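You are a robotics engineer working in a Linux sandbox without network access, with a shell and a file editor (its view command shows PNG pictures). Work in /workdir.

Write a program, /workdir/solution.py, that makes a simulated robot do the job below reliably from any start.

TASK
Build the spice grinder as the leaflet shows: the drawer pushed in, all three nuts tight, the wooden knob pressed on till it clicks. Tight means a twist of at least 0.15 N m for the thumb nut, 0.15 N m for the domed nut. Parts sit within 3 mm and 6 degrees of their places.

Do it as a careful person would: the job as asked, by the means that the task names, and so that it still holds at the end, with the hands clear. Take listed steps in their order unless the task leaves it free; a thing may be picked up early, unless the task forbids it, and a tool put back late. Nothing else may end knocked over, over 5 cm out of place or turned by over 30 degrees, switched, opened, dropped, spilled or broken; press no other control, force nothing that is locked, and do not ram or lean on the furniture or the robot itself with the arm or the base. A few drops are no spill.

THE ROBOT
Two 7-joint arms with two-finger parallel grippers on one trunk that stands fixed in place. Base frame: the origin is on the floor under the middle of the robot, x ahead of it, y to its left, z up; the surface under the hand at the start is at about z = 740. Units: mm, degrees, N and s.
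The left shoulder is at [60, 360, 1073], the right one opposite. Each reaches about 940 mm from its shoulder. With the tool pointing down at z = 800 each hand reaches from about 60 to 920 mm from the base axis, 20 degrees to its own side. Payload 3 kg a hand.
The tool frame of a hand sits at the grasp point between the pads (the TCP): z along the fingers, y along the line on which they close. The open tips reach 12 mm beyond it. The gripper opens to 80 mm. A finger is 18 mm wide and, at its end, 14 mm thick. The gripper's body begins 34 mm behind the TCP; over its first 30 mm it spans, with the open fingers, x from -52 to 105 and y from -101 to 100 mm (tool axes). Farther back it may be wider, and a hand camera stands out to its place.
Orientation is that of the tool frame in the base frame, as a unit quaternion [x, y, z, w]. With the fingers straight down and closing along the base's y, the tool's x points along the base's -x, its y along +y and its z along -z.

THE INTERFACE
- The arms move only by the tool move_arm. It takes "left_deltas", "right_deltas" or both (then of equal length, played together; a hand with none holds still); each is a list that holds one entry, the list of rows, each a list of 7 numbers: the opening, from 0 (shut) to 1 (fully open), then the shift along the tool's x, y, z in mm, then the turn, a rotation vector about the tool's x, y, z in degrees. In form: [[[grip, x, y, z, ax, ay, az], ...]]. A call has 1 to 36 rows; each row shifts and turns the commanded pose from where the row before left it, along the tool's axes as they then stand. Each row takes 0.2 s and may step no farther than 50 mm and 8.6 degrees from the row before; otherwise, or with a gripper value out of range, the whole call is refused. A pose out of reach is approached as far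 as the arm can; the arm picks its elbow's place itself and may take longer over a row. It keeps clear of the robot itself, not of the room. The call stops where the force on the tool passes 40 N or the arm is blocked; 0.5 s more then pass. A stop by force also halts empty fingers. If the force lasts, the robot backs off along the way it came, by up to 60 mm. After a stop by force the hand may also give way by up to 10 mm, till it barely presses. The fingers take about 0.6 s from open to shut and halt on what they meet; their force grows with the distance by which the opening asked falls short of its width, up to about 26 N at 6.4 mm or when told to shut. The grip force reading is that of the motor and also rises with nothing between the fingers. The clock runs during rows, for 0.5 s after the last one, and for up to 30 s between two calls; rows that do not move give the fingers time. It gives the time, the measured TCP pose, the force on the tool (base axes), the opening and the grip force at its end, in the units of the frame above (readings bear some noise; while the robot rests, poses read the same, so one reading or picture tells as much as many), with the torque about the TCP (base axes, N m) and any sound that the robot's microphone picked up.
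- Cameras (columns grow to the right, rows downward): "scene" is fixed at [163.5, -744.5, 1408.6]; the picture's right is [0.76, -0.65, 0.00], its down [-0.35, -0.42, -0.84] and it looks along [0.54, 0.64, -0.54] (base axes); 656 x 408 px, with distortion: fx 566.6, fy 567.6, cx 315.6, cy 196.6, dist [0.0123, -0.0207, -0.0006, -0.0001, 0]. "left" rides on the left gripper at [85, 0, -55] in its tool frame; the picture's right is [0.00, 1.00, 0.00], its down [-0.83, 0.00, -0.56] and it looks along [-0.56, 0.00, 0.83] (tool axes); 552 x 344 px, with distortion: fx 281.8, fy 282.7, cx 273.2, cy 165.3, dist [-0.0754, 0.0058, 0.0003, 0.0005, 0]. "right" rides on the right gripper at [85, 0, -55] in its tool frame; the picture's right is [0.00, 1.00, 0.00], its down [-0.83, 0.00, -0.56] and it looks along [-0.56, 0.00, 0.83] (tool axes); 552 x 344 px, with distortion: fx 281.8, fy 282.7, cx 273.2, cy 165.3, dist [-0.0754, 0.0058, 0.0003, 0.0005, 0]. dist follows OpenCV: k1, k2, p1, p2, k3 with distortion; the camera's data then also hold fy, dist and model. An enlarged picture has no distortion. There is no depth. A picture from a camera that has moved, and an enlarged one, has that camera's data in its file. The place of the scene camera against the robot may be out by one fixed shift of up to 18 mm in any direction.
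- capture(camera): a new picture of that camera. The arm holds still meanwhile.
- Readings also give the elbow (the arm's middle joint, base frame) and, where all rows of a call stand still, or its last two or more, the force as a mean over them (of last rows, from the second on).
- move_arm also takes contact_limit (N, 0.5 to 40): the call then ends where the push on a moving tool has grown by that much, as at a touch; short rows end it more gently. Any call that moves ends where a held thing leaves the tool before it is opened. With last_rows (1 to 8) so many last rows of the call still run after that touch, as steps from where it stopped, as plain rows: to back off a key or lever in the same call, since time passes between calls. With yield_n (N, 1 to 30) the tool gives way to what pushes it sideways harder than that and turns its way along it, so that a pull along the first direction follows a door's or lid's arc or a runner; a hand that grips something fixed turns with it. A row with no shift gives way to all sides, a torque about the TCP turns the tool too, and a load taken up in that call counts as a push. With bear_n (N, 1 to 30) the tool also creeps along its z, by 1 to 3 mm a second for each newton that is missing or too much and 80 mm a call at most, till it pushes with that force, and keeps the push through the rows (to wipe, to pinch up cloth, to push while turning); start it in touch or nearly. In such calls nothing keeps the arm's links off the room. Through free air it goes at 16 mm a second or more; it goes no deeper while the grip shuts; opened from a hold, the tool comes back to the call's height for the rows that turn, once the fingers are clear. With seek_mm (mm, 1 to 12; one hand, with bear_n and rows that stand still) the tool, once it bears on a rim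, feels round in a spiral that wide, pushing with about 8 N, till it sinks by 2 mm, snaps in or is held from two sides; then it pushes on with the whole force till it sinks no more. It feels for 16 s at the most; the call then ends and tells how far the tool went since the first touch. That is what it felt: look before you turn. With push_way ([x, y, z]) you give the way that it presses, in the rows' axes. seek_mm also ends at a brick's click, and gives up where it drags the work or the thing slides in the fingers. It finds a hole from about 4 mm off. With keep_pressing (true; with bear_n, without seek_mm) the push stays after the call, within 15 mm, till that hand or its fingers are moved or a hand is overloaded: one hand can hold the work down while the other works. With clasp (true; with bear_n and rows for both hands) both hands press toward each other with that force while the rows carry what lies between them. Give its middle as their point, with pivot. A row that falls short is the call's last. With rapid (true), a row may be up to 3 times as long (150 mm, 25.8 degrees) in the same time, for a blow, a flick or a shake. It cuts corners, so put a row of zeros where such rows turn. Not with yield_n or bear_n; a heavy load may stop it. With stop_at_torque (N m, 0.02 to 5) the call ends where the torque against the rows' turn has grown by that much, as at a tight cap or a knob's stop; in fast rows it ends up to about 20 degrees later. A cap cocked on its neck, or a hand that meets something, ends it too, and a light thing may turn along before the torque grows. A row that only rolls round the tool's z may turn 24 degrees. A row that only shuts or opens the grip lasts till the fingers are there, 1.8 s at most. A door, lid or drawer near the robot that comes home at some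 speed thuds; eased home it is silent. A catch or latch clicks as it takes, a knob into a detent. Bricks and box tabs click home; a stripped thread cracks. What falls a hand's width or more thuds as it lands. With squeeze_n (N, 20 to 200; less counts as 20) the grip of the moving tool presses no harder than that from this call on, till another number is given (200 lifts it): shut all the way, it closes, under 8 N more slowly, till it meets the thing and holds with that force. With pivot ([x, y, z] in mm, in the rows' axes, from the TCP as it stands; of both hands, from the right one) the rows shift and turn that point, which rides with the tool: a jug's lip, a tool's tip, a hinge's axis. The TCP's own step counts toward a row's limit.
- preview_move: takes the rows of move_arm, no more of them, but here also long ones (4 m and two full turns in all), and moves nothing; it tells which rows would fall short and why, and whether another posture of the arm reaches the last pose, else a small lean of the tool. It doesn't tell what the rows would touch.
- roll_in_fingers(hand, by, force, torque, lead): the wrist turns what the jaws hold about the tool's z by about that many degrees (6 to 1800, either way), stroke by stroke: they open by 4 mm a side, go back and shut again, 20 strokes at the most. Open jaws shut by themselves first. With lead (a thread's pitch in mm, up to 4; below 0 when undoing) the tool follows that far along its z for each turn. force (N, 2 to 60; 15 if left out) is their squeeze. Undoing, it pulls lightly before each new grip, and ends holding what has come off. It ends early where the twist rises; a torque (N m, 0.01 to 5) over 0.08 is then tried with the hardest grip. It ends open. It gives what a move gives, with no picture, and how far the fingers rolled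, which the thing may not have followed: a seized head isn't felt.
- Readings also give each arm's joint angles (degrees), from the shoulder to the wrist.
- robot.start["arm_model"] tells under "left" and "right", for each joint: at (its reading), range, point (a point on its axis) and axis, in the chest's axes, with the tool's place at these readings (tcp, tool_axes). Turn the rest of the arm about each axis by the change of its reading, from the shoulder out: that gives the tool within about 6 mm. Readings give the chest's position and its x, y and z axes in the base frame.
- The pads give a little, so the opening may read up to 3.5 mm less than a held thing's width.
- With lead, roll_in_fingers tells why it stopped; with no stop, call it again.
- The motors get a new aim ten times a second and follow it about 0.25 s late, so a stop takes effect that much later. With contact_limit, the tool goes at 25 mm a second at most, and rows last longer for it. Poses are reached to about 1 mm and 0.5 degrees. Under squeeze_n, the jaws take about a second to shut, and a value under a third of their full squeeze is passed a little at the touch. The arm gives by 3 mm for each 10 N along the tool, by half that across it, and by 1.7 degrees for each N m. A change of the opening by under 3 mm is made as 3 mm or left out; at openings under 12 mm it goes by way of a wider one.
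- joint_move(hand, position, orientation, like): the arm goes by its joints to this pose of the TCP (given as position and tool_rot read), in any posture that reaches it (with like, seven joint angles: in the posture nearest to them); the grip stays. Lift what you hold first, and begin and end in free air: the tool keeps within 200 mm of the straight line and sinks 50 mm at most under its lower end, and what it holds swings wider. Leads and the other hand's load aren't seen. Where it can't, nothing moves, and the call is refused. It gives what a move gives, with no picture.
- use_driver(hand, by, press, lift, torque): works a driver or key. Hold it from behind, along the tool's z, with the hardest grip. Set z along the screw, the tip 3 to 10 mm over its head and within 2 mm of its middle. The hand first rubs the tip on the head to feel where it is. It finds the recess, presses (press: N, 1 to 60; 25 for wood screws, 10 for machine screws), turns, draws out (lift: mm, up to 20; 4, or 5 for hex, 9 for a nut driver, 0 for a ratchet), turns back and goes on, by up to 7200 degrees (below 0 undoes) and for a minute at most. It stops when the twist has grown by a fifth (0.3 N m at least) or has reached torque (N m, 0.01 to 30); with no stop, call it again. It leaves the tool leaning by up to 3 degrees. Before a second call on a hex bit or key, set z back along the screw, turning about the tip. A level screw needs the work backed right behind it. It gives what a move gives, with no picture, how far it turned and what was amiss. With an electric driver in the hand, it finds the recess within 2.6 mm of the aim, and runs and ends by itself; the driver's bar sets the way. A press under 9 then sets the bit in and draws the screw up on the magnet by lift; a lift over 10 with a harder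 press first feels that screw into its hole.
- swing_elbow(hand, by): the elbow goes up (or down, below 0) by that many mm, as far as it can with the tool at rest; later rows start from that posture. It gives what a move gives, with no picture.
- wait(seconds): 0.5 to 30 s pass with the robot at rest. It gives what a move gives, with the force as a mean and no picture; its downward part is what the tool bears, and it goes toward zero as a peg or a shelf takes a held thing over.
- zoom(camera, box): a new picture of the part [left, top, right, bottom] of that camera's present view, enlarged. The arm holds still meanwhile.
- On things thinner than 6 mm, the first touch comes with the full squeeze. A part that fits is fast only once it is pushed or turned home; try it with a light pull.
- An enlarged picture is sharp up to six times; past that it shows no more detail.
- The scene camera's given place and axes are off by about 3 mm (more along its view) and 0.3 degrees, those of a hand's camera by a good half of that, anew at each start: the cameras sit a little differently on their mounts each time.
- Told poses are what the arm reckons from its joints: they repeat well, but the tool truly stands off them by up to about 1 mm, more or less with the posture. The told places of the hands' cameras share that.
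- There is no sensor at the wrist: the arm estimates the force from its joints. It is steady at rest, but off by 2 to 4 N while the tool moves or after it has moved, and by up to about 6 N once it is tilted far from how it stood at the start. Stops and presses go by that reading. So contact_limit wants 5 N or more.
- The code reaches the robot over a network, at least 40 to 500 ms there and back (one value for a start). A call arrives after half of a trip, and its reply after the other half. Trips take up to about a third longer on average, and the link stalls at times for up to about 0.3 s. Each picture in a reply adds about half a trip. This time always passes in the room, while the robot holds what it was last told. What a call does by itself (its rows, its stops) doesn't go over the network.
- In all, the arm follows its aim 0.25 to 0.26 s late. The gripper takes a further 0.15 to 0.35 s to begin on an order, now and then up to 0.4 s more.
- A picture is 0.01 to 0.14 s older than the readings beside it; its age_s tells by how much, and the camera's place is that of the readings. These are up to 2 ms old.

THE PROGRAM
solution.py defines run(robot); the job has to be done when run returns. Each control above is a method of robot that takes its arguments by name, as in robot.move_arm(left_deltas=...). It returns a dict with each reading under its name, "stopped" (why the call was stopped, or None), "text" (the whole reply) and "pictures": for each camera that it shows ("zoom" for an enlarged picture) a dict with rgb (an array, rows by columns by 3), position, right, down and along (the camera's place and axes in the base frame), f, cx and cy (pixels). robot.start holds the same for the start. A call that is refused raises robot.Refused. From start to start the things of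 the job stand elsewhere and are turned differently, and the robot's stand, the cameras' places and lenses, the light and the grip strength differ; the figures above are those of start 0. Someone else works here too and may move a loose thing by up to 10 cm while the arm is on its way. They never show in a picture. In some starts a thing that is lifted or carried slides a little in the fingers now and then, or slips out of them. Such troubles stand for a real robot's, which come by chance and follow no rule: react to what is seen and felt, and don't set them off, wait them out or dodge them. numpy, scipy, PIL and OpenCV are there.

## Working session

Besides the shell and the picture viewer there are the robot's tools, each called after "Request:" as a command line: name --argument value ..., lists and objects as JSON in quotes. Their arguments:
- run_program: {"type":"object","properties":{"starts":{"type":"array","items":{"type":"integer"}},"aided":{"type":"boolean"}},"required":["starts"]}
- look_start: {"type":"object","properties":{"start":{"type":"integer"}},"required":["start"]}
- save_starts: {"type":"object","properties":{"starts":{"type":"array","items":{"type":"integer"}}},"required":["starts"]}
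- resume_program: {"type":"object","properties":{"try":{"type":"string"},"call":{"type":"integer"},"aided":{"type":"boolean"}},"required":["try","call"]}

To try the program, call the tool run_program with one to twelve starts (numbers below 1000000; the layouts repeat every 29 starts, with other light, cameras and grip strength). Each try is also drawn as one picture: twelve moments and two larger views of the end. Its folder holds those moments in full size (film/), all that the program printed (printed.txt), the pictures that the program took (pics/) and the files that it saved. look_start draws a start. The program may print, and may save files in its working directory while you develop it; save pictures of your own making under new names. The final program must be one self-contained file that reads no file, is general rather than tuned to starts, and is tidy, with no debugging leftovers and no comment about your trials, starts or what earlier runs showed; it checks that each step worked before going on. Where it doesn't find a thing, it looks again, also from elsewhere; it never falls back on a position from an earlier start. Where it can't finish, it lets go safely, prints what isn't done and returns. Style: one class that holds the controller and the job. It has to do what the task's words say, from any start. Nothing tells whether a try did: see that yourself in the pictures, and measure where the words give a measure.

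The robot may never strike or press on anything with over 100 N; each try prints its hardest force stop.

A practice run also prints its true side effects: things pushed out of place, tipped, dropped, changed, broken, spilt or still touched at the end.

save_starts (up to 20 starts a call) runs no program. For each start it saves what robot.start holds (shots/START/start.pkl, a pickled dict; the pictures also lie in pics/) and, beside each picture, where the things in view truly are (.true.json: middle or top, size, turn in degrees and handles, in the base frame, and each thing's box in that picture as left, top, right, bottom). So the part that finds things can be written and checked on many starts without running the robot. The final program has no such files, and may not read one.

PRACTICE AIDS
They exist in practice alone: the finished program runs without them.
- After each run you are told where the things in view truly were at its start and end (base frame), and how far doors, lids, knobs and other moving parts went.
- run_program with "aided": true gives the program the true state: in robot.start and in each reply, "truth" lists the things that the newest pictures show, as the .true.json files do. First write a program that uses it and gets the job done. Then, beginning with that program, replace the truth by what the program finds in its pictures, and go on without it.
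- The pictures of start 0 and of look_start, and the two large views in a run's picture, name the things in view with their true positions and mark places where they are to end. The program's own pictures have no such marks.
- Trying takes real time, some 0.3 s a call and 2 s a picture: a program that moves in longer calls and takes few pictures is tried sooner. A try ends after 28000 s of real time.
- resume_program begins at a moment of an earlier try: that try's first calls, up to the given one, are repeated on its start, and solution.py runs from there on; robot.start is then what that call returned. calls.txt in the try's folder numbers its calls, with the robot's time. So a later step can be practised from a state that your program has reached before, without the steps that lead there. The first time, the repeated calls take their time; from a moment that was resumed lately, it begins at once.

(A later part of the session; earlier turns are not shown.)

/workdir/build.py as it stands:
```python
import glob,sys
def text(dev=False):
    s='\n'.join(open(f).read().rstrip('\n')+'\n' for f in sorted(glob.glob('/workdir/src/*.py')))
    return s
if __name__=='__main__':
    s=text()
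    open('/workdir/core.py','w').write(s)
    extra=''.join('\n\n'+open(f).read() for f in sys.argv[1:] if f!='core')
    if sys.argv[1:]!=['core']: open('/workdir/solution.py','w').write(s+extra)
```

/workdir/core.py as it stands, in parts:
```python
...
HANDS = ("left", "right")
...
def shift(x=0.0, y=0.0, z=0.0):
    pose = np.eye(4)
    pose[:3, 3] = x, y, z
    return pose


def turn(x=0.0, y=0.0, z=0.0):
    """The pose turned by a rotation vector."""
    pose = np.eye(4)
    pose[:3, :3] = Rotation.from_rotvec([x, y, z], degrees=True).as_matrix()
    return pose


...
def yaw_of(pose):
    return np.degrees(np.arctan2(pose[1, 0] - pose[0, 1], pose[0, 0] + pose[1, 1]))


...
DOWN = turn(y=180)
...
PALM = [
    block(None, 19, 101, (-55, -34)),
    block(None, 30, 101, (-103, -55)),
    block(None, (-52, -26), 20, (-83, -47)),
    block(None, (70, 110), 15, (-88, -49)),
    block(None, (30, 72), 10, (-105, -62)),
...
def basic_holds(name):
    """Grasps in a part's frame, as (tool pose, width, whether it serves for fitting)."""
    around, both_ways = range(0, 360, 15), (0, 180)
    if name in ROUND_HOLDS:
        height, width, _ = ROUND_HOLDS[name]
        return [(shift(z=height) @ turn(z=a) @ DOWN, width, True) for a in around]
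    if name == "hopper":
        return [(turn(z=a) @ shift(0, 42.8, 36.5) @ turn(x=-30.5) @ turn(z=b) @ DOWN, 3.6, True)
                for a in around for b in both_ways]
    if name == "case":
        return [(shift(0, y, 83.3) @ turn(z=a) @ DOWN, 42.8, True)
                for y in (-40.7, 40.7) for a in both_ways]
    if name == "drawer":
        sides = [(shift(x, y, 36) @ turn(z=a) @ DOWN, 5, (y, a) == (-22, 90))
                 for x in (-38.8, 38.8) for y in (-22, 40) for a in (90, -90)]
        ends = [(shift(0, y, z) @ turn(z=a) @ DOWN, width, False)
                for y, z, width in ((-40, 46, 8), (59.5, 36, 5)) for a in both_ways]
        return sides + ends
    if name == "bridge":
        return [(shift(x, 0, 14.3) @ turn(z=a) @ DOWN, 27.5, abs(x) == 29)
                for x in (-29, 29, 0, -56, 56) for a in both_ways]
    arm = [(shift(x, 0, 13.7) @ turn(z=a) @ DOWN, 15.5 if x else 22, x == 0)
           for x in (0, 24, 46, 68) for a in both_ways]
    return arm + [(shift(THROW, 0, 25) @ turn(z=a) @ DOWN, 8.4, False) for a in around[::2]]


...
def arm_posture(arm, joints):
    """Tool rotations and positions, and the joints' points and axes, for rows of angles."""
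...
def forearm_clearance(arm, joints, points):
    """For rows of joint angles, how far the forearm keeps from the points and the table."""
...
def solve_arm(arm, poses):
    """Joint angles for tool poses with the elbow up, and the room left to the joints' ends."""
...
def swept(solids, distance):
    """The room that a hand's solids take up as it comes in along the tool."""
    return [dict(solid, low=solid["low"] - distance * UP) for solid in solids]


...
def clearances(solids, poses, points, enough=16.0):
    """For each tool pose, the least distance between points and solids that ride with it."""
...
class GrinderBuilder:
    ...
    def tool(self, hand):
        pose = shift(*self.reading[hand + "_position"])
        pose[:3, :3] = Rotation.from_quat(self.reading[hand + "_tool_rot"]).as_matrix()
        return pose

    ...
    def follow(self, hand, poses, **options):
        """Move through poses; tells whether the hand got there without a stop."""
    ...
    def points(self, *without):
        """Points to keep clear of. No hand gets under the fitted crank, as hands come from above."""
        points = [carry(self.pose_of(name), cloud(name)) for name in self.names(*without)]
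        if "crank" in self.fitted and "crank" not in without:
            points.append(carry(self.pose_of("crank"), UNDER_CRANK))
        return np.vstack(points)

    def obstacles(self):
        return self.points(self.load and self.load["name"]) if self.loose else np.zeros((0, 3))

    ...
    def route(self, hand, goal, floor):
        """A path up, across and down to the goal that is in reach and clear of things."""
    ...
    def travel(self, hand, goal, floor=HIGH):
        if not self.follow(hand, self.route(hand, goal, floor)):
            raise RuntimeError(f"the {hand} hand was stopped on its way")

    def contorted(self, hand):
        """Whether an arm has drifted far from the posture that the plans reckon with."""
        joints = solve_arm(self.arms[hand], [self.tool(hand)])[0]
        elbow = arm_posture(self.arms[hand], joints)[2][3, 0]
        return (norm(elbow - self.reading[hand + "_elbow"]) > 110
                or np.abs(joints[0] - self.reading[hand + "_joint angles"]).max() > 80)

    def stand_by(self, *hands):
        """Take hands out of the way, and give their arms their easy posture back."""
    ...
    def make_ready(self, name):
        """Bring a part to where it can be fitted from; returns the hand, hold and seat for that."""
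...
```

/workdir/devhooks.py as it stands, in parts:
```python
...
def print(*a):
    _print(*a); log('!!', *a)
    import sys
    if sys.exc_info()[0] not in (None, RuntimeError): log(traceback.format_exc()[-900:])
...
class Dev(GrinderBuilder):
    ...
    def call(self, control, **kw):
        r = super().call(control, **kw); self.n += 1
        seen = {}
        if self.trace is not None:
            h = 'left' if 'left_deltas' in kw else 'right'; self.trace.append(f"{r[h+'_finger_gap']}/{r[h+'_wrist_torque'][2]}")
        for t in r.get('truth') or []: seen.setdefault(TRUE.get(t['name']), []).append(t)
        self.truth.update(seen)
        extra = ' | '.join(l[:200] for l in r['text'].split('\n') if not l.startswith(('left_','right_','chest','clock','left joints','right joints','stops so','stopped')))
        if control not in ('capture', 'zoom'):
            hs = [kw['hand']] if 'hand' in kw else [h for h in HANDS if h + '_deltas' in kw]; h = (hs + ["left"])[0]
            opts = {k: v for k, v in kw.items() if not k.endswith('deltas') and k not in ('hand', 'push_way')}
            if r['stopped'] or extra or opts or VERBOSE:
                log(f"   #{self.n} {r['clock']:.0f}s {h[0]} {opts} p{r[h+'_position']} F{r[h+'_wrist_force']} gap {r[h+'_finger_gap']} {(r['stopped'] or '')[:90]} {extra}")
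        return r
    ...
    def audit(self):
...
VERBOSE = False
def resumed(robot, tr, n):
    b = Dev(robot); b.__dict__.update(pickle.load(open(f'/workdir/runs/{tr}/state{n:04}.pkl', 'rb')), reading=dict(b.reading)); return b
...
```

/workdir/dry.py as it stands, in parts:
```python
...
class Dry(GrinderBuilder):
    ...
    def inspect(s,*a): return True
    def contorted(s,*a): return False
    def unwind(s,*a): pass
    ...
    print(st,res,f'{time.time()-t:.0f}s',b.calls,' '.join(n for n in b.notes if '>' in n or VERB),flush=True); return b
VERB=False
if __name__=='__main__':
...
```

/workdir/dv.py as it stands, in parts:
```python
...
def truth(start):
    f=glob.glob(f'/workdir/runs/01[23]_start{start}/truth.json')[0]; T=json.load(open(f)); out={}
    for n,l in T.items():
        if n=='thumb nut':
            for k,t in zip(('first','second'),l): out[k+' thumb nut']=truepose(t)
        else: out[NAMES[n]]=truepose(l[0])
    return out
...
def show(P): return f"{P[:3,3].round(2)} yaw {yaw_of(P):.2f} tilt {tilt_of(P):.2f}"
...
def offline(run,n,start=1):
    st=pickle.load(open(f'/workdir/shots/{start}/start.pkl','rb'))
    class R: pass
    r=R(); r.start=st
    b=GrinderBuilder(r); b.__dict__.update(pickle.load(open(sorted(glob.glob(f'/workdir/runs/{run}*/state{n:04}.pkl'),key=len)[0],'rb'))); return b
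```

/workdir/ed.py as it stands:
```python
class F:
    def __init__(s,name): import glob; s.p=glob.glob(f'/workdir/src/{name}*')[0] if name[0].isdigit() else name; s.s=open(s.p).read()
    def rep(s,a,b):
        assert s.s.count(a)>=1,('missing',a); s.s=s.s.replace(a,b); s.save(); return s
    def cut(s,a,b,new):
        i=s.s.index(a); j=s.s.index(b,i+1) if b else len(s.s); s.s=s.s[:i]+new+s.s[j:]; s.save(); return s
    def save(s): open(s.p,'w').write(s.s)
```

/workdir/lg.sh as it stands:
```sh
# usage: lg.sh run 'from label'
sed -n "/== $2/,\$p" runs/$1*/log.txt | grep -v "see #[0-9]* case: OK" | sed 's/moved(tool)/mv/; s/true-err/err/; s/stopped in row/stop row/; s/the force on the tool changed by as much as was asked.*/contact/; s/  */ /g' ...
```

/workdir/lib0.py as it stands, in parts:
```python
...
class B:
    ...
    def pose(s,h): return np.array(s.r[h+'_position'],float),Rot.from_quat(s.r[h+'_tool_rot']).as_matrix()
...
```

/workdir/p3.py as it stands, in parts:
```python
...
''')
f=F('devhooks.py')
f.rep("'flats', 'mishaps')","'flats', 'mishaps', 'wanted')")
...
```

View /workdir/runs/060_start69/film/09_1287s.png

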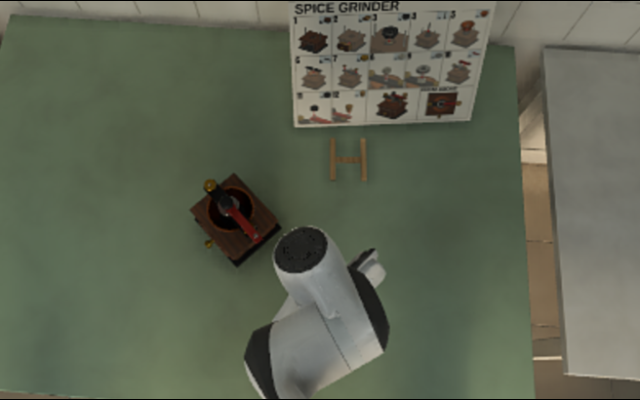

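```bash
cd /workdir && sh lg.sh 060_start70 "collar" 200 | head -14; cat > t1.py <<'E'
from dv import *
import glob
print(sorted(glob.glob('runs/060_start70/state*'))[-12:])
b=offline('060_start70',int(sorted(glob.glob('runs/060_start70/state*'))[-2][-8:-4]),12)
for n in b.loose: print(n,show(b.loose[n]))
name='collar'; pose=b.loose[name]; pts=b.points(name)
print(b.arms['left']['range'])
for hand in HANDS:
  for pitch in (0,-20,20,-40,40):
    out=[]
    for a in range(0,360,30):
        P=pose@shift(z=14)@turn(z=a-yaw_of(pose))@DOWN@turn(y=pitch)
        j,room=solve_arm(b.arms[hand],[P,P@shift(z=-45)])
        out.append(f"{a}:{room.min():.0f}/{forearm_clearance(b.arms[hand],j[:1],pts)[0]:.0f}/{clearances(swept(PALM,45),[P],pts)[0]:.0f}")
    print(hand,pitch,*out)
E
python t1.py
```

```text
== collar (call 329, 802 s, real 730)
 pick collar right at [775. -56. 754.] heading -0 lean [-0. 0. -0.]
 see #333 collar: FAIL q0.08 c0.03 [768.04 -44.44 740.17] y-0.00 t0.01 mv [ 7.23 11.08 -0.22] [ 0. -0. 0.] err [-16.96 -44.44 0.67] yaw -94.0 tilt 0
!! collar: the collar is not where it was
== RECOVER (call 333, 806 s, real 733)
 see #352 collar: OK q0.57 c0.62 [787.87 23.46 739.86] y0.40 t0.45 mv [-0.72 0.04 0.13] [ 0.09 -0.44 0. ] err [-1.14 -0.51 0.36] yaw -94.0 tilt 0
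 survey {'leafle': (954.0, -195.0, -90), 'case': (620.0, 39.0, -140), 'rest': (719.0, -206.0, 85), 'crank': (646.0, -226.0, -85), 'knob': (565.0, -75.0, 151), 'collar': (787.0, 24.0, 0), 'domed ': (45
 see #356 collar: OK q0.57 c0.60 [788.24 23.82 739.84] y0.53 t0.56 mv [-0.39 0.1 0.16] [ 0.03 -0.56 0. ] err [-0.78 -0.14 0.34] yaw -94.0 tilt 0
== RECOVERED (call 358, 856 s, real 762)
!! collar: the collar is out of reach
== RECOVER (call 358, 856 s, real 763)
 survey {'leafle': (954.0, -200.0, -91), 'case': (620.0, 39.0, -140), 'rest': (719.0, -206.0, 85), 'crank': (646.0, -226.0, -85), 'knob': (565.0, -75.0, 151), 'collar': (788.0, 23.0, 1), 'domed ': (45
 see #375 collar: OK q0.58 c0.61 [788.29 23.56 740.04] y0.70 t0.77 mv [-0.33 0.05 -0.04] [-0.03 -0.77 0. ] err [-0.74 -0.39 0.54] yaw -94.0 tilt 0
== RECOVERED (call 377, 892 s, real 783)
['runs/060_start70/state0259.pkl', 'runs/060_start70/state0285.pkl', 'runs/060_start70/state0308.pkl', 'runs/060_start70/state0329.pkl', 'runs/060_start70/state0333.pkl', 'runs/060_start70/state0358.pkl', 'runs/060_start70/state0377.pkl', 'runs/060_start70/state0397.pkl', 'runs/060_start70/state0416.pkl', 'runs/060_start70/state0435.pkl', 'runs/060_start70/state0454.pkl', 'runs/060_start70/state0473.pkl']
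leaflet [ 954.27 -194.82  740.  ] yaw -90.14 tilt 0.00
case [619.89  38.77 740.  ] yaw -140.05 tilt 0.00
rest [ 718.76 -206.27  740.  ] yaw 85.09 tilt 0.00
crank [ 645.73 -225.98  740.  ] yaw -84.86 tilt 0.00
knob [564.65 -75.63 750.84] yaw 150.72 tilt 79.94
collar [787.7   23.53 740.  ] yaw 0.62 tilt 0.00
domed nut [ 456.47 -210.09  740.  ] yaw -0.00 tilt 0.00
[[-164.  164.]
 [ -99.   99.]
 [-164.  164.]
 [   6.  174.]
 [-164.  164.]
 [ -33.  179.]
 [-209.  119.]]
left 0 0:-1/-31/-14 30:-1/-31/16 60:-1/-31/-12 90:-1/-31/-14 120:-4/-31/11 150:-1/-31/6 180:-1/-31/1 210:-1/-31/16 240:-1/-31/-12 270:-1/-31/-14 300:-1/-31/11 330:-1/-31/-3
left -20 0:32/-60/-15 30:22/-36/-5 60:-1/-36/-20 90:-1/-61/-8 120:-1/-61/9 150:-1/-59/-13 180:-1/-61/-7 210:-1/-60/11 240:-1/33/-3 270:17/6/-19 300:31/-19/-12 330:34/-56/-11
left 20 0:-1/-61/10 30:-1/-60/11 60:-1/33/-3 90:17/6/-19 120:-15/-19/-12 150:28/-56/1 180:32/-60/-6 210:22/-36/-5 240:-1/-36/-20 270:-1/-61/-8 300:-1/-61/9 330:-1/-59/13
left -40 0:24/-36/-28 30:13/-48/-30 60:-1/-60/-22 90:-1/-97/-5 120:-1/-105/-13 150:-1/-98/-11 180:-1/-77/-28 210:-1/-112/-11 240:-1/-49/-9 270:22/12/-13 300:34/-31/-29 330:24/-57/-38
left 40 0:-1/-77/-28 30:-1/-112/-11 60:-1/-49/-9 90:22/12/-13 120:27/-31/-29 150:16/-57/-38 180:35/-36/-28 210:28/-48/-30 240:-1/-60/-22 270:-1/-97/-5 300:-1/-105/-13 330:-1/-98/-11
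right 0 0:-1/-58/-14 30:-1/-58/16 60:-1/-58/-12 90:-1/-58/-14 120:-1/-58/11 150:-1/-58/6 180:-1/-58/1 210:-1/-58/16 240:-1/-58/-12 270:-1/-58/-14 300:-1/-58/11 330:-1/-58/-3
right -20 0:22/-36/-15 30:26/-28/-5 60:21/-7/-20 90:1/31/-8 120:-1/-55/9 150:-1/-60/-13 180:-1/-81/-7 210:-1/-77/11 240:-1/-70/-3 270:-1/-59/-19 300:-1/-59/-12 330:5/-56/-11
right 20 0:-1/-81/10 30:-1/-77/11 60:-1/-70/-3 90:-1/-60/-19 120:-1/-59/-12 150:5/-56/1 180:22/-36/-6 210:26/-28/-5 240:-15/-7/-20 270:1/31/-8 300:-1/-55/9 330:-1/-60/13
right -40 0:30/-20/-28 30:26/-53/-30 60:31/2/-22 90:12/76/-5 120:-1/-70/-13 150:-1/-93/-11 180:-1/-72/-28 210:-1/-94/-11 240:-1/-98/-9 270:-1/-118/-13 300:-1/-61/-29 330:16/-54/-38
right 40 0:-1/-72/-28 30:-1/-94/-11 60:-1/-98/-9 90:-1/-118/-13 120:-1/-61/-29 150:16/-54/-38 180:30/-20/-28 210:26/-54/-30 240:20/2/-22 270:12/76/-5 300:-1/-70/-13 330:-1/-93/-11
```

```bash
cd /workdir && python - <<'E'
from ed import F
F('devhooks.py').rep("""            if r['stopped'] or extra or opts or VERBOSE:""","""            if hs and self.loose and len(hs) == 1:
                J = np.array([r[h + '_joint angles']]); M = solve_arm(self.arms[h], [self.tool(h)])[0]; pts = self.obstacles()
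                cr, cm = forearm_clearance(self.arms[h], J, pts)[0], forearm_clearance(self.arms[h], M, pts)[0]
                if VERBOSE or cr < 10 or 'leant' in extra: extra += f" ARM real {J[0].round().tolist()} c{cr:.0f} model {M[0].round().tolist()} c{cm:.0f}"
            if r['stopped'] or extra or opts or VERBOSE:""")
E
cat > e1.py <<'E'
def run(robot):
    global VERBOSE; VERBOSE=True
    b=resumed(robot,'060_start69',547); b.make_ready('knob'); b.stand_by(*HANDS); b.audit()
E
python build.py devhooks.py e1.py; grep -c "" runs/0[456]*/printed.txt | head -0; cat runs/04[3-9]*/printed.txt runs/0[56]*/printed.txt | grep -v "^$" | sed 's/.*: //' | sort | uniq -c | sort -rn | head -30; ls -d runs/04[3-9]* runs/0[56]* | wc -l
```

```text
     16 the left hand was stopped on its way
      7 the knob is out of reach
      7 the collar is out of reach
      7 the bridge cannot be taken
      6 second thumb nut
      5 the case was held up on its way
      4 the drawer slipped out of the fingers
      3 the case is not where it was
      2 the shaft slipped out of the fingers
      2 the second thumb nut slipped out of the fingers
      2 the second thumb nut is not where it was
      2 the ring slipped out of the fingers
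      2 the fingers missed the first thumb nut
      2 the drawer is not where it was
      2 the crank slipped out of the fingers
      2 the collar is not where it was
      2 the bushing slipped out of the fingers
      2 The grinder is built.
      1 the shaft has shifted in the fingers
      1 the left hand met something
      1 the knob slipped out of the fingers
      1 the knob is not where it was
      1 the knob is not seated
      1 the hopper slipped out of the fingers
      1 the first thumb nut slipped out of the fingers
      1 the first thumb nut is not where it was
      1 the first thumb nut is not tight
      1 the domed nut is not where it was
      1 the crank is not seen
      1 the bushing has been moved
61
```

Request:
resume_program --try "060_start69" --call 547 --aided true

```text
start 69: the program ran to its end; ended at 1324 s after 25 calls; force stops 0; side effects: none; picture: runs/061_start69/film.png
truly, at the start (base frame, mm): spice grinder case middle [805.0, 92.0, 813.0], turned -116.0 degrees; grinder drawer middle [627.0, 282.0, 762.0], turned -124.0 degrees; grinding ring middle [839.0, 391.0, 751.0], turned 144.0 degrees; cone shaft middle [841.0, 294.0, 791.0], turned -82.0 degrees; copper hopper middle [633.0, 440.0, 761.0], turned -174.0 degrees; iron bridge middle [846.0, -194.0, 754.0], turned -86.0 degrees; white bushing middle [670.0, 40.0, 747.0], turned 47.0 degrees; notched collar middle [529.0, -130.0, 744.0], turned 117.0 degrees; red crank middle [694.0, -132.0, 752.0], turned 113.0 degrees; thumb nut middle [660.0, -293.0, 747.0], turned -58.0 degrees; thumb nut middle [627.0, 121.0, 747.0], turned 143.0 degrees; domed nut middle [555.0, -67.0, 749.0], turned 46.0 degrees; wooden knob middle [405.0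, -192.0, 754.0], turned -116.0 degrees; grinder parts rest middle [818.0, -195.0, 745.0], turned -86.0 degrees
truly, at the end (base frame, mm): spice grinder case middle [643.0, 42.0, 813.0], turned -133.0 degrees; grinder drawer middle [627.0, 56.0, 776.0], turned -133.0 degrees; grinding ring middle [643.0, 42.0, 821.0], turned 179.0 degrees; cone shaft middle [644.0, 41.0, 861.0], turned 92.0 degrees; copper hopper middle [643.0, 42.0, 843.0], turned -172.0 degrees; iron bridge middle [643.0, 42.0, 868.0], turned 46.0 degrees; white bushing middle [644.0, 41.0, 873.0], turned -147.0 degrees; notched collar middle [644.0, 41.0, 885.0], turned 132.0 degrees; red crank middle [653.0, -1.0, 903.0], turned -79.0 degrees; thumb nut middle [684.0, 85.0, 879.0], turned -137.0 degrees; thumb nut middle [602.0, -2.0, 879.0], turned -154.0 degrees; domed nut middle [645.0, 41.0, 909.0], turned -163.0 degrees; wooden knob middle [441.0, -181.0, 758.0], turned -1.0 degrees
```

```bash
cd /workdir && grep "#5" runs/061_start69/log.txt | grep -v "see #" | sed "s/F\[.*gap [0-9.]*//; s/{.*}//" | cut -c1-220
```

```text
   #548 1278s l  p[450.3, 520.4, 1158.3]    ARM real [-39.0, -26.0, 14.0, 131.0, 6.0, 74.0, -27.0] c563 model [-25.0, -25.0, 2.0, 131.0, 1.0, 74.0, -23.0] c563
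   #549 1286s r  p[432.1, -188.4, 976.2]    ARM real [21.0, -6.0, 7.0, 139.0, -7.0, 65.0, -199.0] c390 model [22.0, -6.0, 5.0, 139.0, -7.0, 65.0, -199.0] c390
   #550 1287s r  p[415.2, -168.0, 975.1]    ARM real [24.0, -8.0, 9.0, 140.0, -10.0, 64.0, -206.0] c385 model [27.0, -7.0, 6.0, 140.0, -11.0, 65.0, -206.0] c385
   #552 1288s r  p[413.5, -168.9, 800.7]    ARM real [23.0, 16.0, 8.0, 143.0, -21.0, 40.0, -195.0] c216 model [25.0, 16.0, 5.0, 143.0, -20.0, 40.0, -196.0] c216
   #554 1290s r  p[416.1, -171.5, 795.0]    ARM real [23.0, 17.0, 7.0, 143.0, -21.0, 39.0, -196.0] c211 model [24.0, 17.0, 5.0, 143.0, -20.0, 38.0, -196.0] c210
   #555 1290s r  p[415.4, -170.8, 795.4]    ARM real [23.0, 17.0, 7.0, 143.0, -21.0, 38.0, -196.0] c211 model [25.0, 17.0, 5.0, 143.0, -20.0, 38.0, -196.0] c211
   #556 1293s r  p[410.1, -182.3, 759.2]    ARM real [23.0, 22.0, 5.0, 143.0, -26.0, 34.0, -193.0] c176 model [23.0, 22.0, 5.0, 143.0, -26.0, 34.0, -193.0] c176
   #557 1293s r  p[408.5, -182.6, 759.1]    ARM real [23.0, 22.0, 6.0, 143.0, -25.0, 34.0, -193.0] c176 model [23.0, 22.0, 5.0, 143.0, -25.0, 33.0, -193.0] c176
   #558 1294s r  p[410.3, -182.9, 759.4]    ARM real [23.0, 22.0, 6.0, 143.0, -25.0, 34.0, -193.0] c176 model [23.0, 22.0, 5.0, 143.0, -25.0, 34.0, -193.0] c176
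   #559 1295s r  p[409.3, -183.0, 759.1]    ARM real [23.0, 22.0, 5.0, 143.0, -26.0, 33.0, -192.0] c176 model [23.0, 22.0, 5.0, 143.0, -26.0, 33.0, -193.0] c176
   #560 1297s r  p[409.4, -182.7, 759.1]    ARM real [23.0, 22.0, 5.0, 143.0, -26.0, 34.0, -192.0] c176 model [23.0, 22.0, 5.0, 143.0, -26.0, 34.0, -192.0] c176
   #561 1298s r  p[409.5, -183.0, 777.6]    ARM real [22.0, 19.0, 6.0, 144.0, -24.0, 36.0, -194.0] c193 model [23.0, 19.0, 5.0, 144.0, -24.0, 36.0, -194.0] c193
   #562 1306s r  p[443.0, -224.0, 789.5]    ARM real [82.0, 60.0, -59.0, 116.0, 34.0, 86.0, -41.0] c32 model [18.0, 33.0, 5.0, 118.0, -12.0, 76.0, -4.0] c188
   #563 1308s r  p[444.0, -180.3, 786.1]   the right forearm leant on something, up to 15 N ARM real [64.0, 64.0, -54.0, 102.0, 47.0, 110.0, -17.0] c13 model [13.0, 43.0, 5.0, 106.0, 13.0, 90.0, 11.0] c151
   #565 1309s r  p[443.0, -179.4, 780.4]    ARM real [65.0, 64.0, -54.0, 103.0, 48.0, 108.0, -17.0] c11 model [13.0, 43.0, 5.0, 107.0, 13.0, 88.0, 12.0] c148
   #566 1310s r  p[443.4, -180.3, 780.2]    ARM real [65.0, 64.0, -53.0, 102.0, 48.0, 109.0, -17.0] c11 model [13.0, 43.0, 5.0, 107.0, 13.0, 88.0, 11.0] c147
   #567 1312s r  p[445.8, -181.0, 769.4]   the right forearm leant on something, up to 28 N ARM real [64.0, 65.0, -53.0, 102.0, 49.0, 108.0, -17.0] c9 model [13.0, 44.0, 5.0, 106.0, 13.0, 87.0, 11.0] c138
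   #568 1313s r  p[442.6, -179.9, 766.0]   the right forearm leant on something, up to 25 N ARM real [65.0, 66.0, -53.0, 102.0, 49.0, 108.0, -17.0] c2 model [13.0, 45.0, 5.0, 106.0, 12.0, 87.0, 11.0] c134
   #569 1314s r  p[481.2, -179.3, 788.6]    ARM real [60.0, 66.0, -53.0, 94.0, 47.0, 112.0, -15.0] c26 model [12.0, 47.0, 5.0, 98.0, 11.0, 93.0, 12.0] c155
   #570 1319s r  p[449.9, -520.6, 1159.8]    ARM real [92.0, 44.0, -130.0, 129.0, 32.0, 84.0, -51.0] c544 model [-25.0, -25.0, 2.0, 131.0, 1.0, 74.0, -23.0] c565
   #571 1324s r  p[449.7, -520.1, 1160.0]    ARM real [-25.0, -25.0, 2.0, 131.0, 1.0, 74.0, -23.0] c565 model [-25.0, -25.0, 2.0, 131.0, 1.0, 74.0, -23.0] c565
```

```bash
cd /workdir && python - <<'E'
from ed import F
F('60').rep("""        if not self.follow(hand, self.route(hand, goal, floor)):
            raise RuntimeError(f"the {hand} hand was stopped on its way")

    def contorted(self, hand):
        \"\"\"Whether an arm has drifted far from the posture that the plans reckon with.\"\"\"
        joints = solve_arm(self.arms[hand], [self.tool(hand)])[0]
        elbow = arm_posture(self.arms[hand], joints)[2][3, 0]
        return (norm(elbow - self.reading[hand + "_elbow"]) > 110
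                or np.abs(joints[0] - self.reading[hand + "_joint angles"]).max() > 80)
""","""        \"\"\"Go by a free path. Where the elbow sinks aside on the way, it is raised again.\"\"\"
        path = self.route(hand, goal, floor)
        for first in range(0, len(path), 6):
            if not self.follow(hand, path[first:first + 6]):
                raise RuntimeError(f"the {hand} hand was stopped on its way")
            elbow = self.drift(hand)[0]
            if norm(elbow) > 60 and elbow[2] < -3:
                self.call("swing_elbow", hand=hand, by=float(-elbow[2]))

    def drift(self, hand):
        \"\"\"How far the elbow and the joints are from the posture that the plans reckon with.\"\"\"
        joints = solve_arm(self.arms[hand], [self.tool(hand)])[0]
        elbow = arm_posture(self.arms[hand], joints)[2][3, 0]
        return self.reading[hand + "_elbow"] - elbow, self.reading[hand + "_joint angles"] - joints[0]

    def contorted(self, hand):
        elbow, joints = self.drift(hand)
        return norm(elbow) > 110 or np.abs(joints).max() > 80
""")
F('devhooks.py').rep("""c{cm:.0f}\"""","""c{cm:.0f} el {self.drift(h)[0].round().tolist()}\"""")
E
python build.py devhooks.py e1.py
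```

```text
(no output)
```

Request:
resume_program --try "060_start69" --call 547 --aided true

```text
start 69: the program ran to its end; ended at 1336 s after 46 calls; force stops 0; side effects: none; picture: runs/062_start69/film.png
truly, at the start (base frame, mm): spice grinder case middle [805.0, 92.0, 813.0], turned -116.0 degrees; grinder drawer middle [627.0, 282.0, 762.0], turned -124.0 degrees; grinding ring middle [839.0, 391.0, 751.0], turned 144.0 degrees; cone shaft middle [841.0, 294.0, 791.0], turned -82.0 degrees; copper hopper middle [633.0, 440.0, 761.0], turned -174.0 degrees; iron bridge middle [846.0, -194.0, 754.0], turned -86.0 degrees; white bushing middle [670.0, 40.0, 747.0], turned 47.0 degrees; notched collar middle [529.0, -130.0, 744.0], turned 117.0 degrees; red crank middle [694.0, -132.0, 752.0], turned 113.0 degrees; thumb nut middle [660.0, -293.0, 747.0], turned -58.0 degrees; thumb nut middle [627.0, 121.0, 747.0], turned 143.0 degrees; domed nut middle [555.0, -67.0, 749.0], turned 46.0 degrees; wooden knob middle [405.0, -192.0, 754.0], turned -116.0 degrees; grinder parts rest middle [818.0, -195.0, 745.0], turned -86.0 degrees
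truly, at the end (base frame, mm): spice grinder case middle [643.0, 42.0, 813.0], turned -133.0 degrees; grinder drawer middle [627.0, 56.0, 776.0], turned -133.0 degrees; grinding ring middle [642.0, 42.0, 821.0], turned 177.0 degrees; cone shaft middle [642.0, 42.0, 861.0], turned 37.0 degrees; copper hopper middle [643.0, 42.0, 843.0], turned -172.0 degrees; iron bridge middle [643.0, 42.0, 868.0], turned 46.0 degrees; notched collar middle [642.0, 42.0, 885.0], turned 121.0 degrees; red crank middle [612.0, 11.0, 903.0], turned -134.0 degrees; thumb nut middle [684.0, 85.0, 879.0], turned -137.0 degrees; thumb nut middle [602.0, -2.0, 879.0], turned -154.0 degrees; domed nut middle [642.0, 42.0, 909.0], turned 136.0 degrees; wooden knob middle [440.0, -180.0, 758.0], turned -4.0 degrees
```

```bash
cd /workdir && sed -n '/put down/,$p' runs/062_start69/log.txt | grep -v "see #" | sed "s/F\[.*gap [0-9.]*//; s/\.0,/,/g" | cut -c1-260
```

```text
 put down [ 440.05 -180.    740.  ] y180.00 t0.00
   #568 1302s r {} p[418, -219.1, 782.5]    ARM real [14, 16, 6, 151, -10, 24, -185.0] c199 model [16, 16, 5, 151, -9, 24, -185.0] c199 el [0, -3, -0.0]
   #569 1304s r {} p[428.3, -260.5, 786.9]    ARM real [15, 14, -0, 159, -2, 5, -162.0] c188 model [9, 14, 4, 159, -9, 6, -157.0] c188 el [-3, 9, 1.0]
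   #570 1306s r {} p[438, -304.1, 790.2]    ARM real [52, 18, -36, 162, 5, -5, -130.0] c165 model [-2, 15, 2, 153, -80, 9, -64.0] c185 el [-21, 102, -6.0]
   #571 1307s r {'by': 5.957644487973084} p[437.2, -304, 789.0]    ARM real [52, 19, -38, 162, -4, -5, -122.0] c165 model [-2, 15, 2, 153, -81, 9, -63.0] c184 el [-20, 99, -6.0]
   #572 1309s r {} p[443.8, -313.1, 791.5]    ARM real [83, 33, -57, 157, 15, 10, -93.0] c148 model [5, 14, 4, 151, -69, 28, -33.0] c193 el [-62, 180, -46.0]
   #573 1311s r {'by': 45.78521152449866} p[443.7, -312, 791.4]    ARM real [48, 17, -36, 153, -55, 18, -42.0] c186 model [5, 14, 4, 151, -69, 28, -33.0] c193 el [-14, 62, -4.0]
   #574 1313s r {} p[443.7, -268.4, 790.7]    ARM real [49, 24, -25, 139, -23, 48, -28.0] c182 model [18, 22, 5, 138, -37, 53, -18.0] c192 el [-28, 60, -4.0]
   #575 1314s r {'by': 4.391628645066476} p[443.6, -268.2, 790.6]    ARM real [49, 24, -25, 139, -23, 48, -28.0] c182 model [18, 22, 5, 138, -37, 53, -18.0] c192 el [-28, 60, -4.0]
   #576 1316s r {} p[443.3, -223.8, 790.2]    ARM real [44, 36, -21, 118, 2, 76, -15.0] c176 model [18, 34, 5, 118, -12, 77, -4.0] c188 el [-31, 67, -6.0]
   #577 1316s r {'by': 6.4379166700650785} p[443.5, -223.7, 790.4]    ARM real [42, 35, -19, 118, 0, 76, -14.0] c178 model [19, 34, 5, 118, -12, 77, -4.0] c188 el [-28, 61, -5.0]
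   #578 1318s r {} p[443.4, -180.4, 788.8]    ARM real [33, 44, -16, 106, 24, 94, 2.0] c164 model [13, 42, 5, 106, 13, 90, 11.0] c154 el [-20, 62, -5.0]
   #579 1319s r {'by': 5.480991977290614} p[443.6, -180.8, 788.6]    ARM real [31, 44, -14, 106, 23, 93, 3.0] c164 model [13, 42, 5, 106, 13, 90, 11.0] c154 el [-18, 56, -4.0]
   #580 1320s r {} p[443.2, -179.7, 786.5]    ARM real [31, 44, -14, 106, 23, 93, 3.0] c161 model [13, 43, 5, 106, 13, 89, 11.0] c152 el [-19, 56, -4.0]
   #582 1321s r {} p[443.7, -180.6, 781.3]    ARM real [31, 44, -14, 106, 22, 92, 3.0] c158 model [13, 43, 5, 106, 12, 88, 11.0] c148 el [-19, 57, -4.0]
   #583 1322s r {} p[442.5, -179.7, 781.3]    ARM real [31, 44, -14, 105, 23, 92, 3.0] c156 model [13, 43, 5, 106, 13, 89, 11.0] c146 el [-18, 56, -4.0]
  settle 2 calls err [0.38 0.34 0.36] [-0.19  0.39 -0.09]
   #584 1324s r {'contact_limit': 6} p[443.4, -179.7, 769.8]  stopped in row 5 (right hand): the force on the tool changed by as much as was asked; the   ARM real [31, 46, -14, 105, 23, 91, 2.0] c145 model [13, 44, 5, 106, 13, 88, 11.0] c136 el [-19, 56, -4.0]
   #585 1325s r {} p[443.5, -179.7, 769.8]    ARM real [31, 46, -14, 105, 23, 91, 2.0] c145 model [13, 44, 5, 106, 13, 88, 11.0] c136 el [-19, 56, -4.0]
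   #586 1326s r {} p[481.9, -180.5, 792.5]    ARM real [29, 47, -14, 97, 22, 97, 4.0] c168 model [12, 46, 5, 97, 12, 94, 12.0] c158 el [-16, 53, -4.0]
   #587 1328s r {} p[479.6, -208.4, 974.6]    ARM real [28, 24, -16, 104, 16, 108, 7.0] c356 model [10, 23, 5, 104, 11, 106, 13.0] c350 el [-9, 35, -2.0]
   #588 1330s r {} p[463.4, -378.3, 975.1]    ARM real [22, -3, -24, 134, -2, 73, -1.0] c398 model [-6, -3, 4, 134, -1, 73, -2.0] c397 el [-0, -7, -1.0]
   #589 1332s r {} p[452.7, -502, 1049.4]    ARM real [14, -23, -32, 142, -15, 62, -8.0] c458 model [-22, -20, 2, 142, -1, 60, -20.0] c457 el [-22, -71, -7.0]
   #590 1333s r {'by': 7.42564617295443} p[452.5, -502.6, 1049.4]    ARM real [8, -22, -26, 142, -12, 61, -10.0] c458 model [-22, -20, 2, 142, -1, 60, -20.0] c457 el [-18, -57, -4.0]
   #591 1335s r {} p[449.4, -520.8, 1160.0]    ARM real [7, -28, -25, 131, -12, 75, -12.0] c565 model [-25, -25, 2, 131, 1, 74, -23.0] c565 el [-24, -71, -7.0]
   #592 1336s r {'by': 7.082318469866777} p[449.5, -520.7, 1159.8]    ARM real [2, -27, -20, 131, -9, 74, -14.0] c565 model [-25, -25, 2, 131, 1, 74, -23.0] c564 el [-20, -57, -4.0]
AUDIT drawe [0.7, 1.1, -1.0] t0 y0; ring [0.7, -0.7, -0.5] t0; shaft [0.7, -0.7, -0.5] t0; hoppe [0, -0, 0.0] t0; bridg [0, -0, 0.0] t0; colla [0.7, -0.7, -0.5] t0; crank [-0.2, -1.5, 0.5] t0 y-1; thumb [0.6, 0.7, 0.0] t0; thumb [0.1, 0, 0.0] t0; domed [0.7, -
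```

```bash
cd /workdir && python - <<'E'
from ed import F
F('60').rep("""range(0, len(path), 6):
            if not self.follow(hand, path[first:first + 6]):""","""range(0, len(path), 8):
            if not self.follow(hand, path[first:first + 8]):""").rep("""norm(elbow) > 60 and elbow[2] < -3:
                self.call("swing_elbow", hand=hand, by=float(-elbow[2]))""","""norm(elbow) > 80 and elbow[2] < -3:
                self.call("swing_elbow", hand=hand, by=float(2 - elbow[2]))""")
F('dry.py').rep("    def contorted(s,*a): return False","    def drift(s,*a): return np.zeros(3),np.zeros(7)")
E
grep -h -A7 "pick bridge" runs/0[456]*/log.txt | grep "pick bridge\|see.*bridge" | sed 's/moved.*true-err//' | awk '/pick/{printf "\n%s", $0} /see/{printf " | %s", $NF}' | sort | uniq -c | sort -k5 | awk '$0 !~ /lean \[ ?-?0\. +-?0\. +-?0\.\]/' | head -40; cat > t1.py <<'E'
from dv import *
for s in range(20):
    T=truth(s); print(s,'bridge',T['bridge'][:2,3].round(),round(yaw_of(T['bridge'])),'case',T['case'][:2,3].round())
E
python t1.py
```

```text
      1 
      1  pick bridge right at [ 840. -160.  764.] heading 91 lean [12.  0.  0.] | 0 | 5
      1  pick bridge right at [ 841. -161.  763.] heading 91 lean [12.  0.  0.] | 0 | 12
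      1  pick bridge right at [ 847. -250.  763.] heading 94 lean [12.  0.  0.] | 0 | 12
      1  pick bridge right at [ 848. -248.  764.] heading -86 lean [-6.  0. -0.] | 0 | 5
      1  pick bridge right at [729. -82. 765.] heading 99 lean [-0. 10.  0.] | 0 | 1
      1  pick bridge right at [730. -80. 766.] heading 99 lean [-0. 10. -0.] | 0 | 0
0 bridge [ 758. -213.] -84 case [726.  45.]
1 bridge [ 729. -166.] -102 case [707.  21.]
2 bridge [ 758. -156.] -98 case [669.  47.]
3 bridge [ 746. -309.] -94 case [743. -95.]
4 bridge [ 733. -284.] -110 case [828.  62.]
5 bridge [ 740. -136.] -81 case [454.  95.]
6 bridge [ 775. -215.] -102 case [526. 133.]
7 bridge [ 821. -128.] -98 case [783. 105.]
8 bridge [ 772. -236.] -107 case [755.  59.]
9 bridge [ 749. -258.] -83 case [888.  46.]
10 bridge [ 736. -300.] -90 case [661. -20.]
11 bridge [ 846. -194.] -86 case [805.  92.]
12 bridge [ 747. -207.] -95 case [531. 252.]
13 bridge [ 663. -272.] -70 case [616. -75.]
14 bridge [ 804. -164.] -107 case [752.  54.]
15 bridge [ 842. -104.] -89 case [739. 100.]
16 bridge [ 808. -180.] -90 case [694.  52.]
17 bridge [ 785. -155.] -106 case [742.  48.]
18 bridge [ 743. -159.] -90 case [491. 107.]
19 bridge [ 736. -209.] -88 case [681.  12.]
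```

```bash
cd /workdir && python - <<'E'
from ed import F
F('25').rep("for x in (-29, 29, 0, -56, 56) for a in both_ways]","for x in (-29, 29, 0) for a in both_ways]")
F('dry.py').rep("VERB=False","VERB=bool(os.environ.get('VERB'))")
E
python -c "import dv"; export OMP_NUM_THREADS=1; (python dry.py 11 7 14 > d1.txt 2>&1 &  python dry.py 15 16 5 > d2.txt 2>&1; wait); cat d1.txt d2.txt
```

```text
11 OK 14s 371 bushing:l[0, -10]>[460, -60] second nut:l>[480, 240] case:l>[620, 40]@-120 bridge:r[-12, 10]>[740, -420]@0 domed nut:r[0, -10]>[520, -100] knob:r[0, -20]>[440, -180]
7 OK 23s 429 bushing:l[0, -10]>[540, 0] domed nut:l[0, -10]>[460, 40] case:l>[680, 100]@15 drawer:l>[441, -120]@-105 shaft:l[0, -30]>[740, 280] first nut:r>[540, 220] crank:l[0, -10]>[484, 180]@180 knob:r[0, -20]>[560, -60]
14 OK 8s 340 second nut:l>[480, -40] case:l>[680, 20]@-120 knob:r[0, -20]>[600, -180]
15 OK 25s 383 case:l>[700, 80]@-135 drawer:l[0, 10]>[481, 440]@-75 ring:l[0, -20]>[560, 220] bridge:r[-6, 10]>[740, -340]@0 crank:l[0, 10]>[771, 351]@-135 knob:r[0, -20]>[680, -200]
16 OK 30s 360 case:l>[640, 80]@-150 ring:l[0, -10]>[740, 320] crank:r[-5, 40]>[644, -240]@180 knob:r>[638, -140]t80 knob:r[0, -20]>[580, -140]
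5 OK 10s 333 drawer:l>[741, 180]@-75 case:l>[560, 100]@-60 bridge:r[-6, 10]>[520, -320]@0 knob:r[0, -20]>[600, -220]
```

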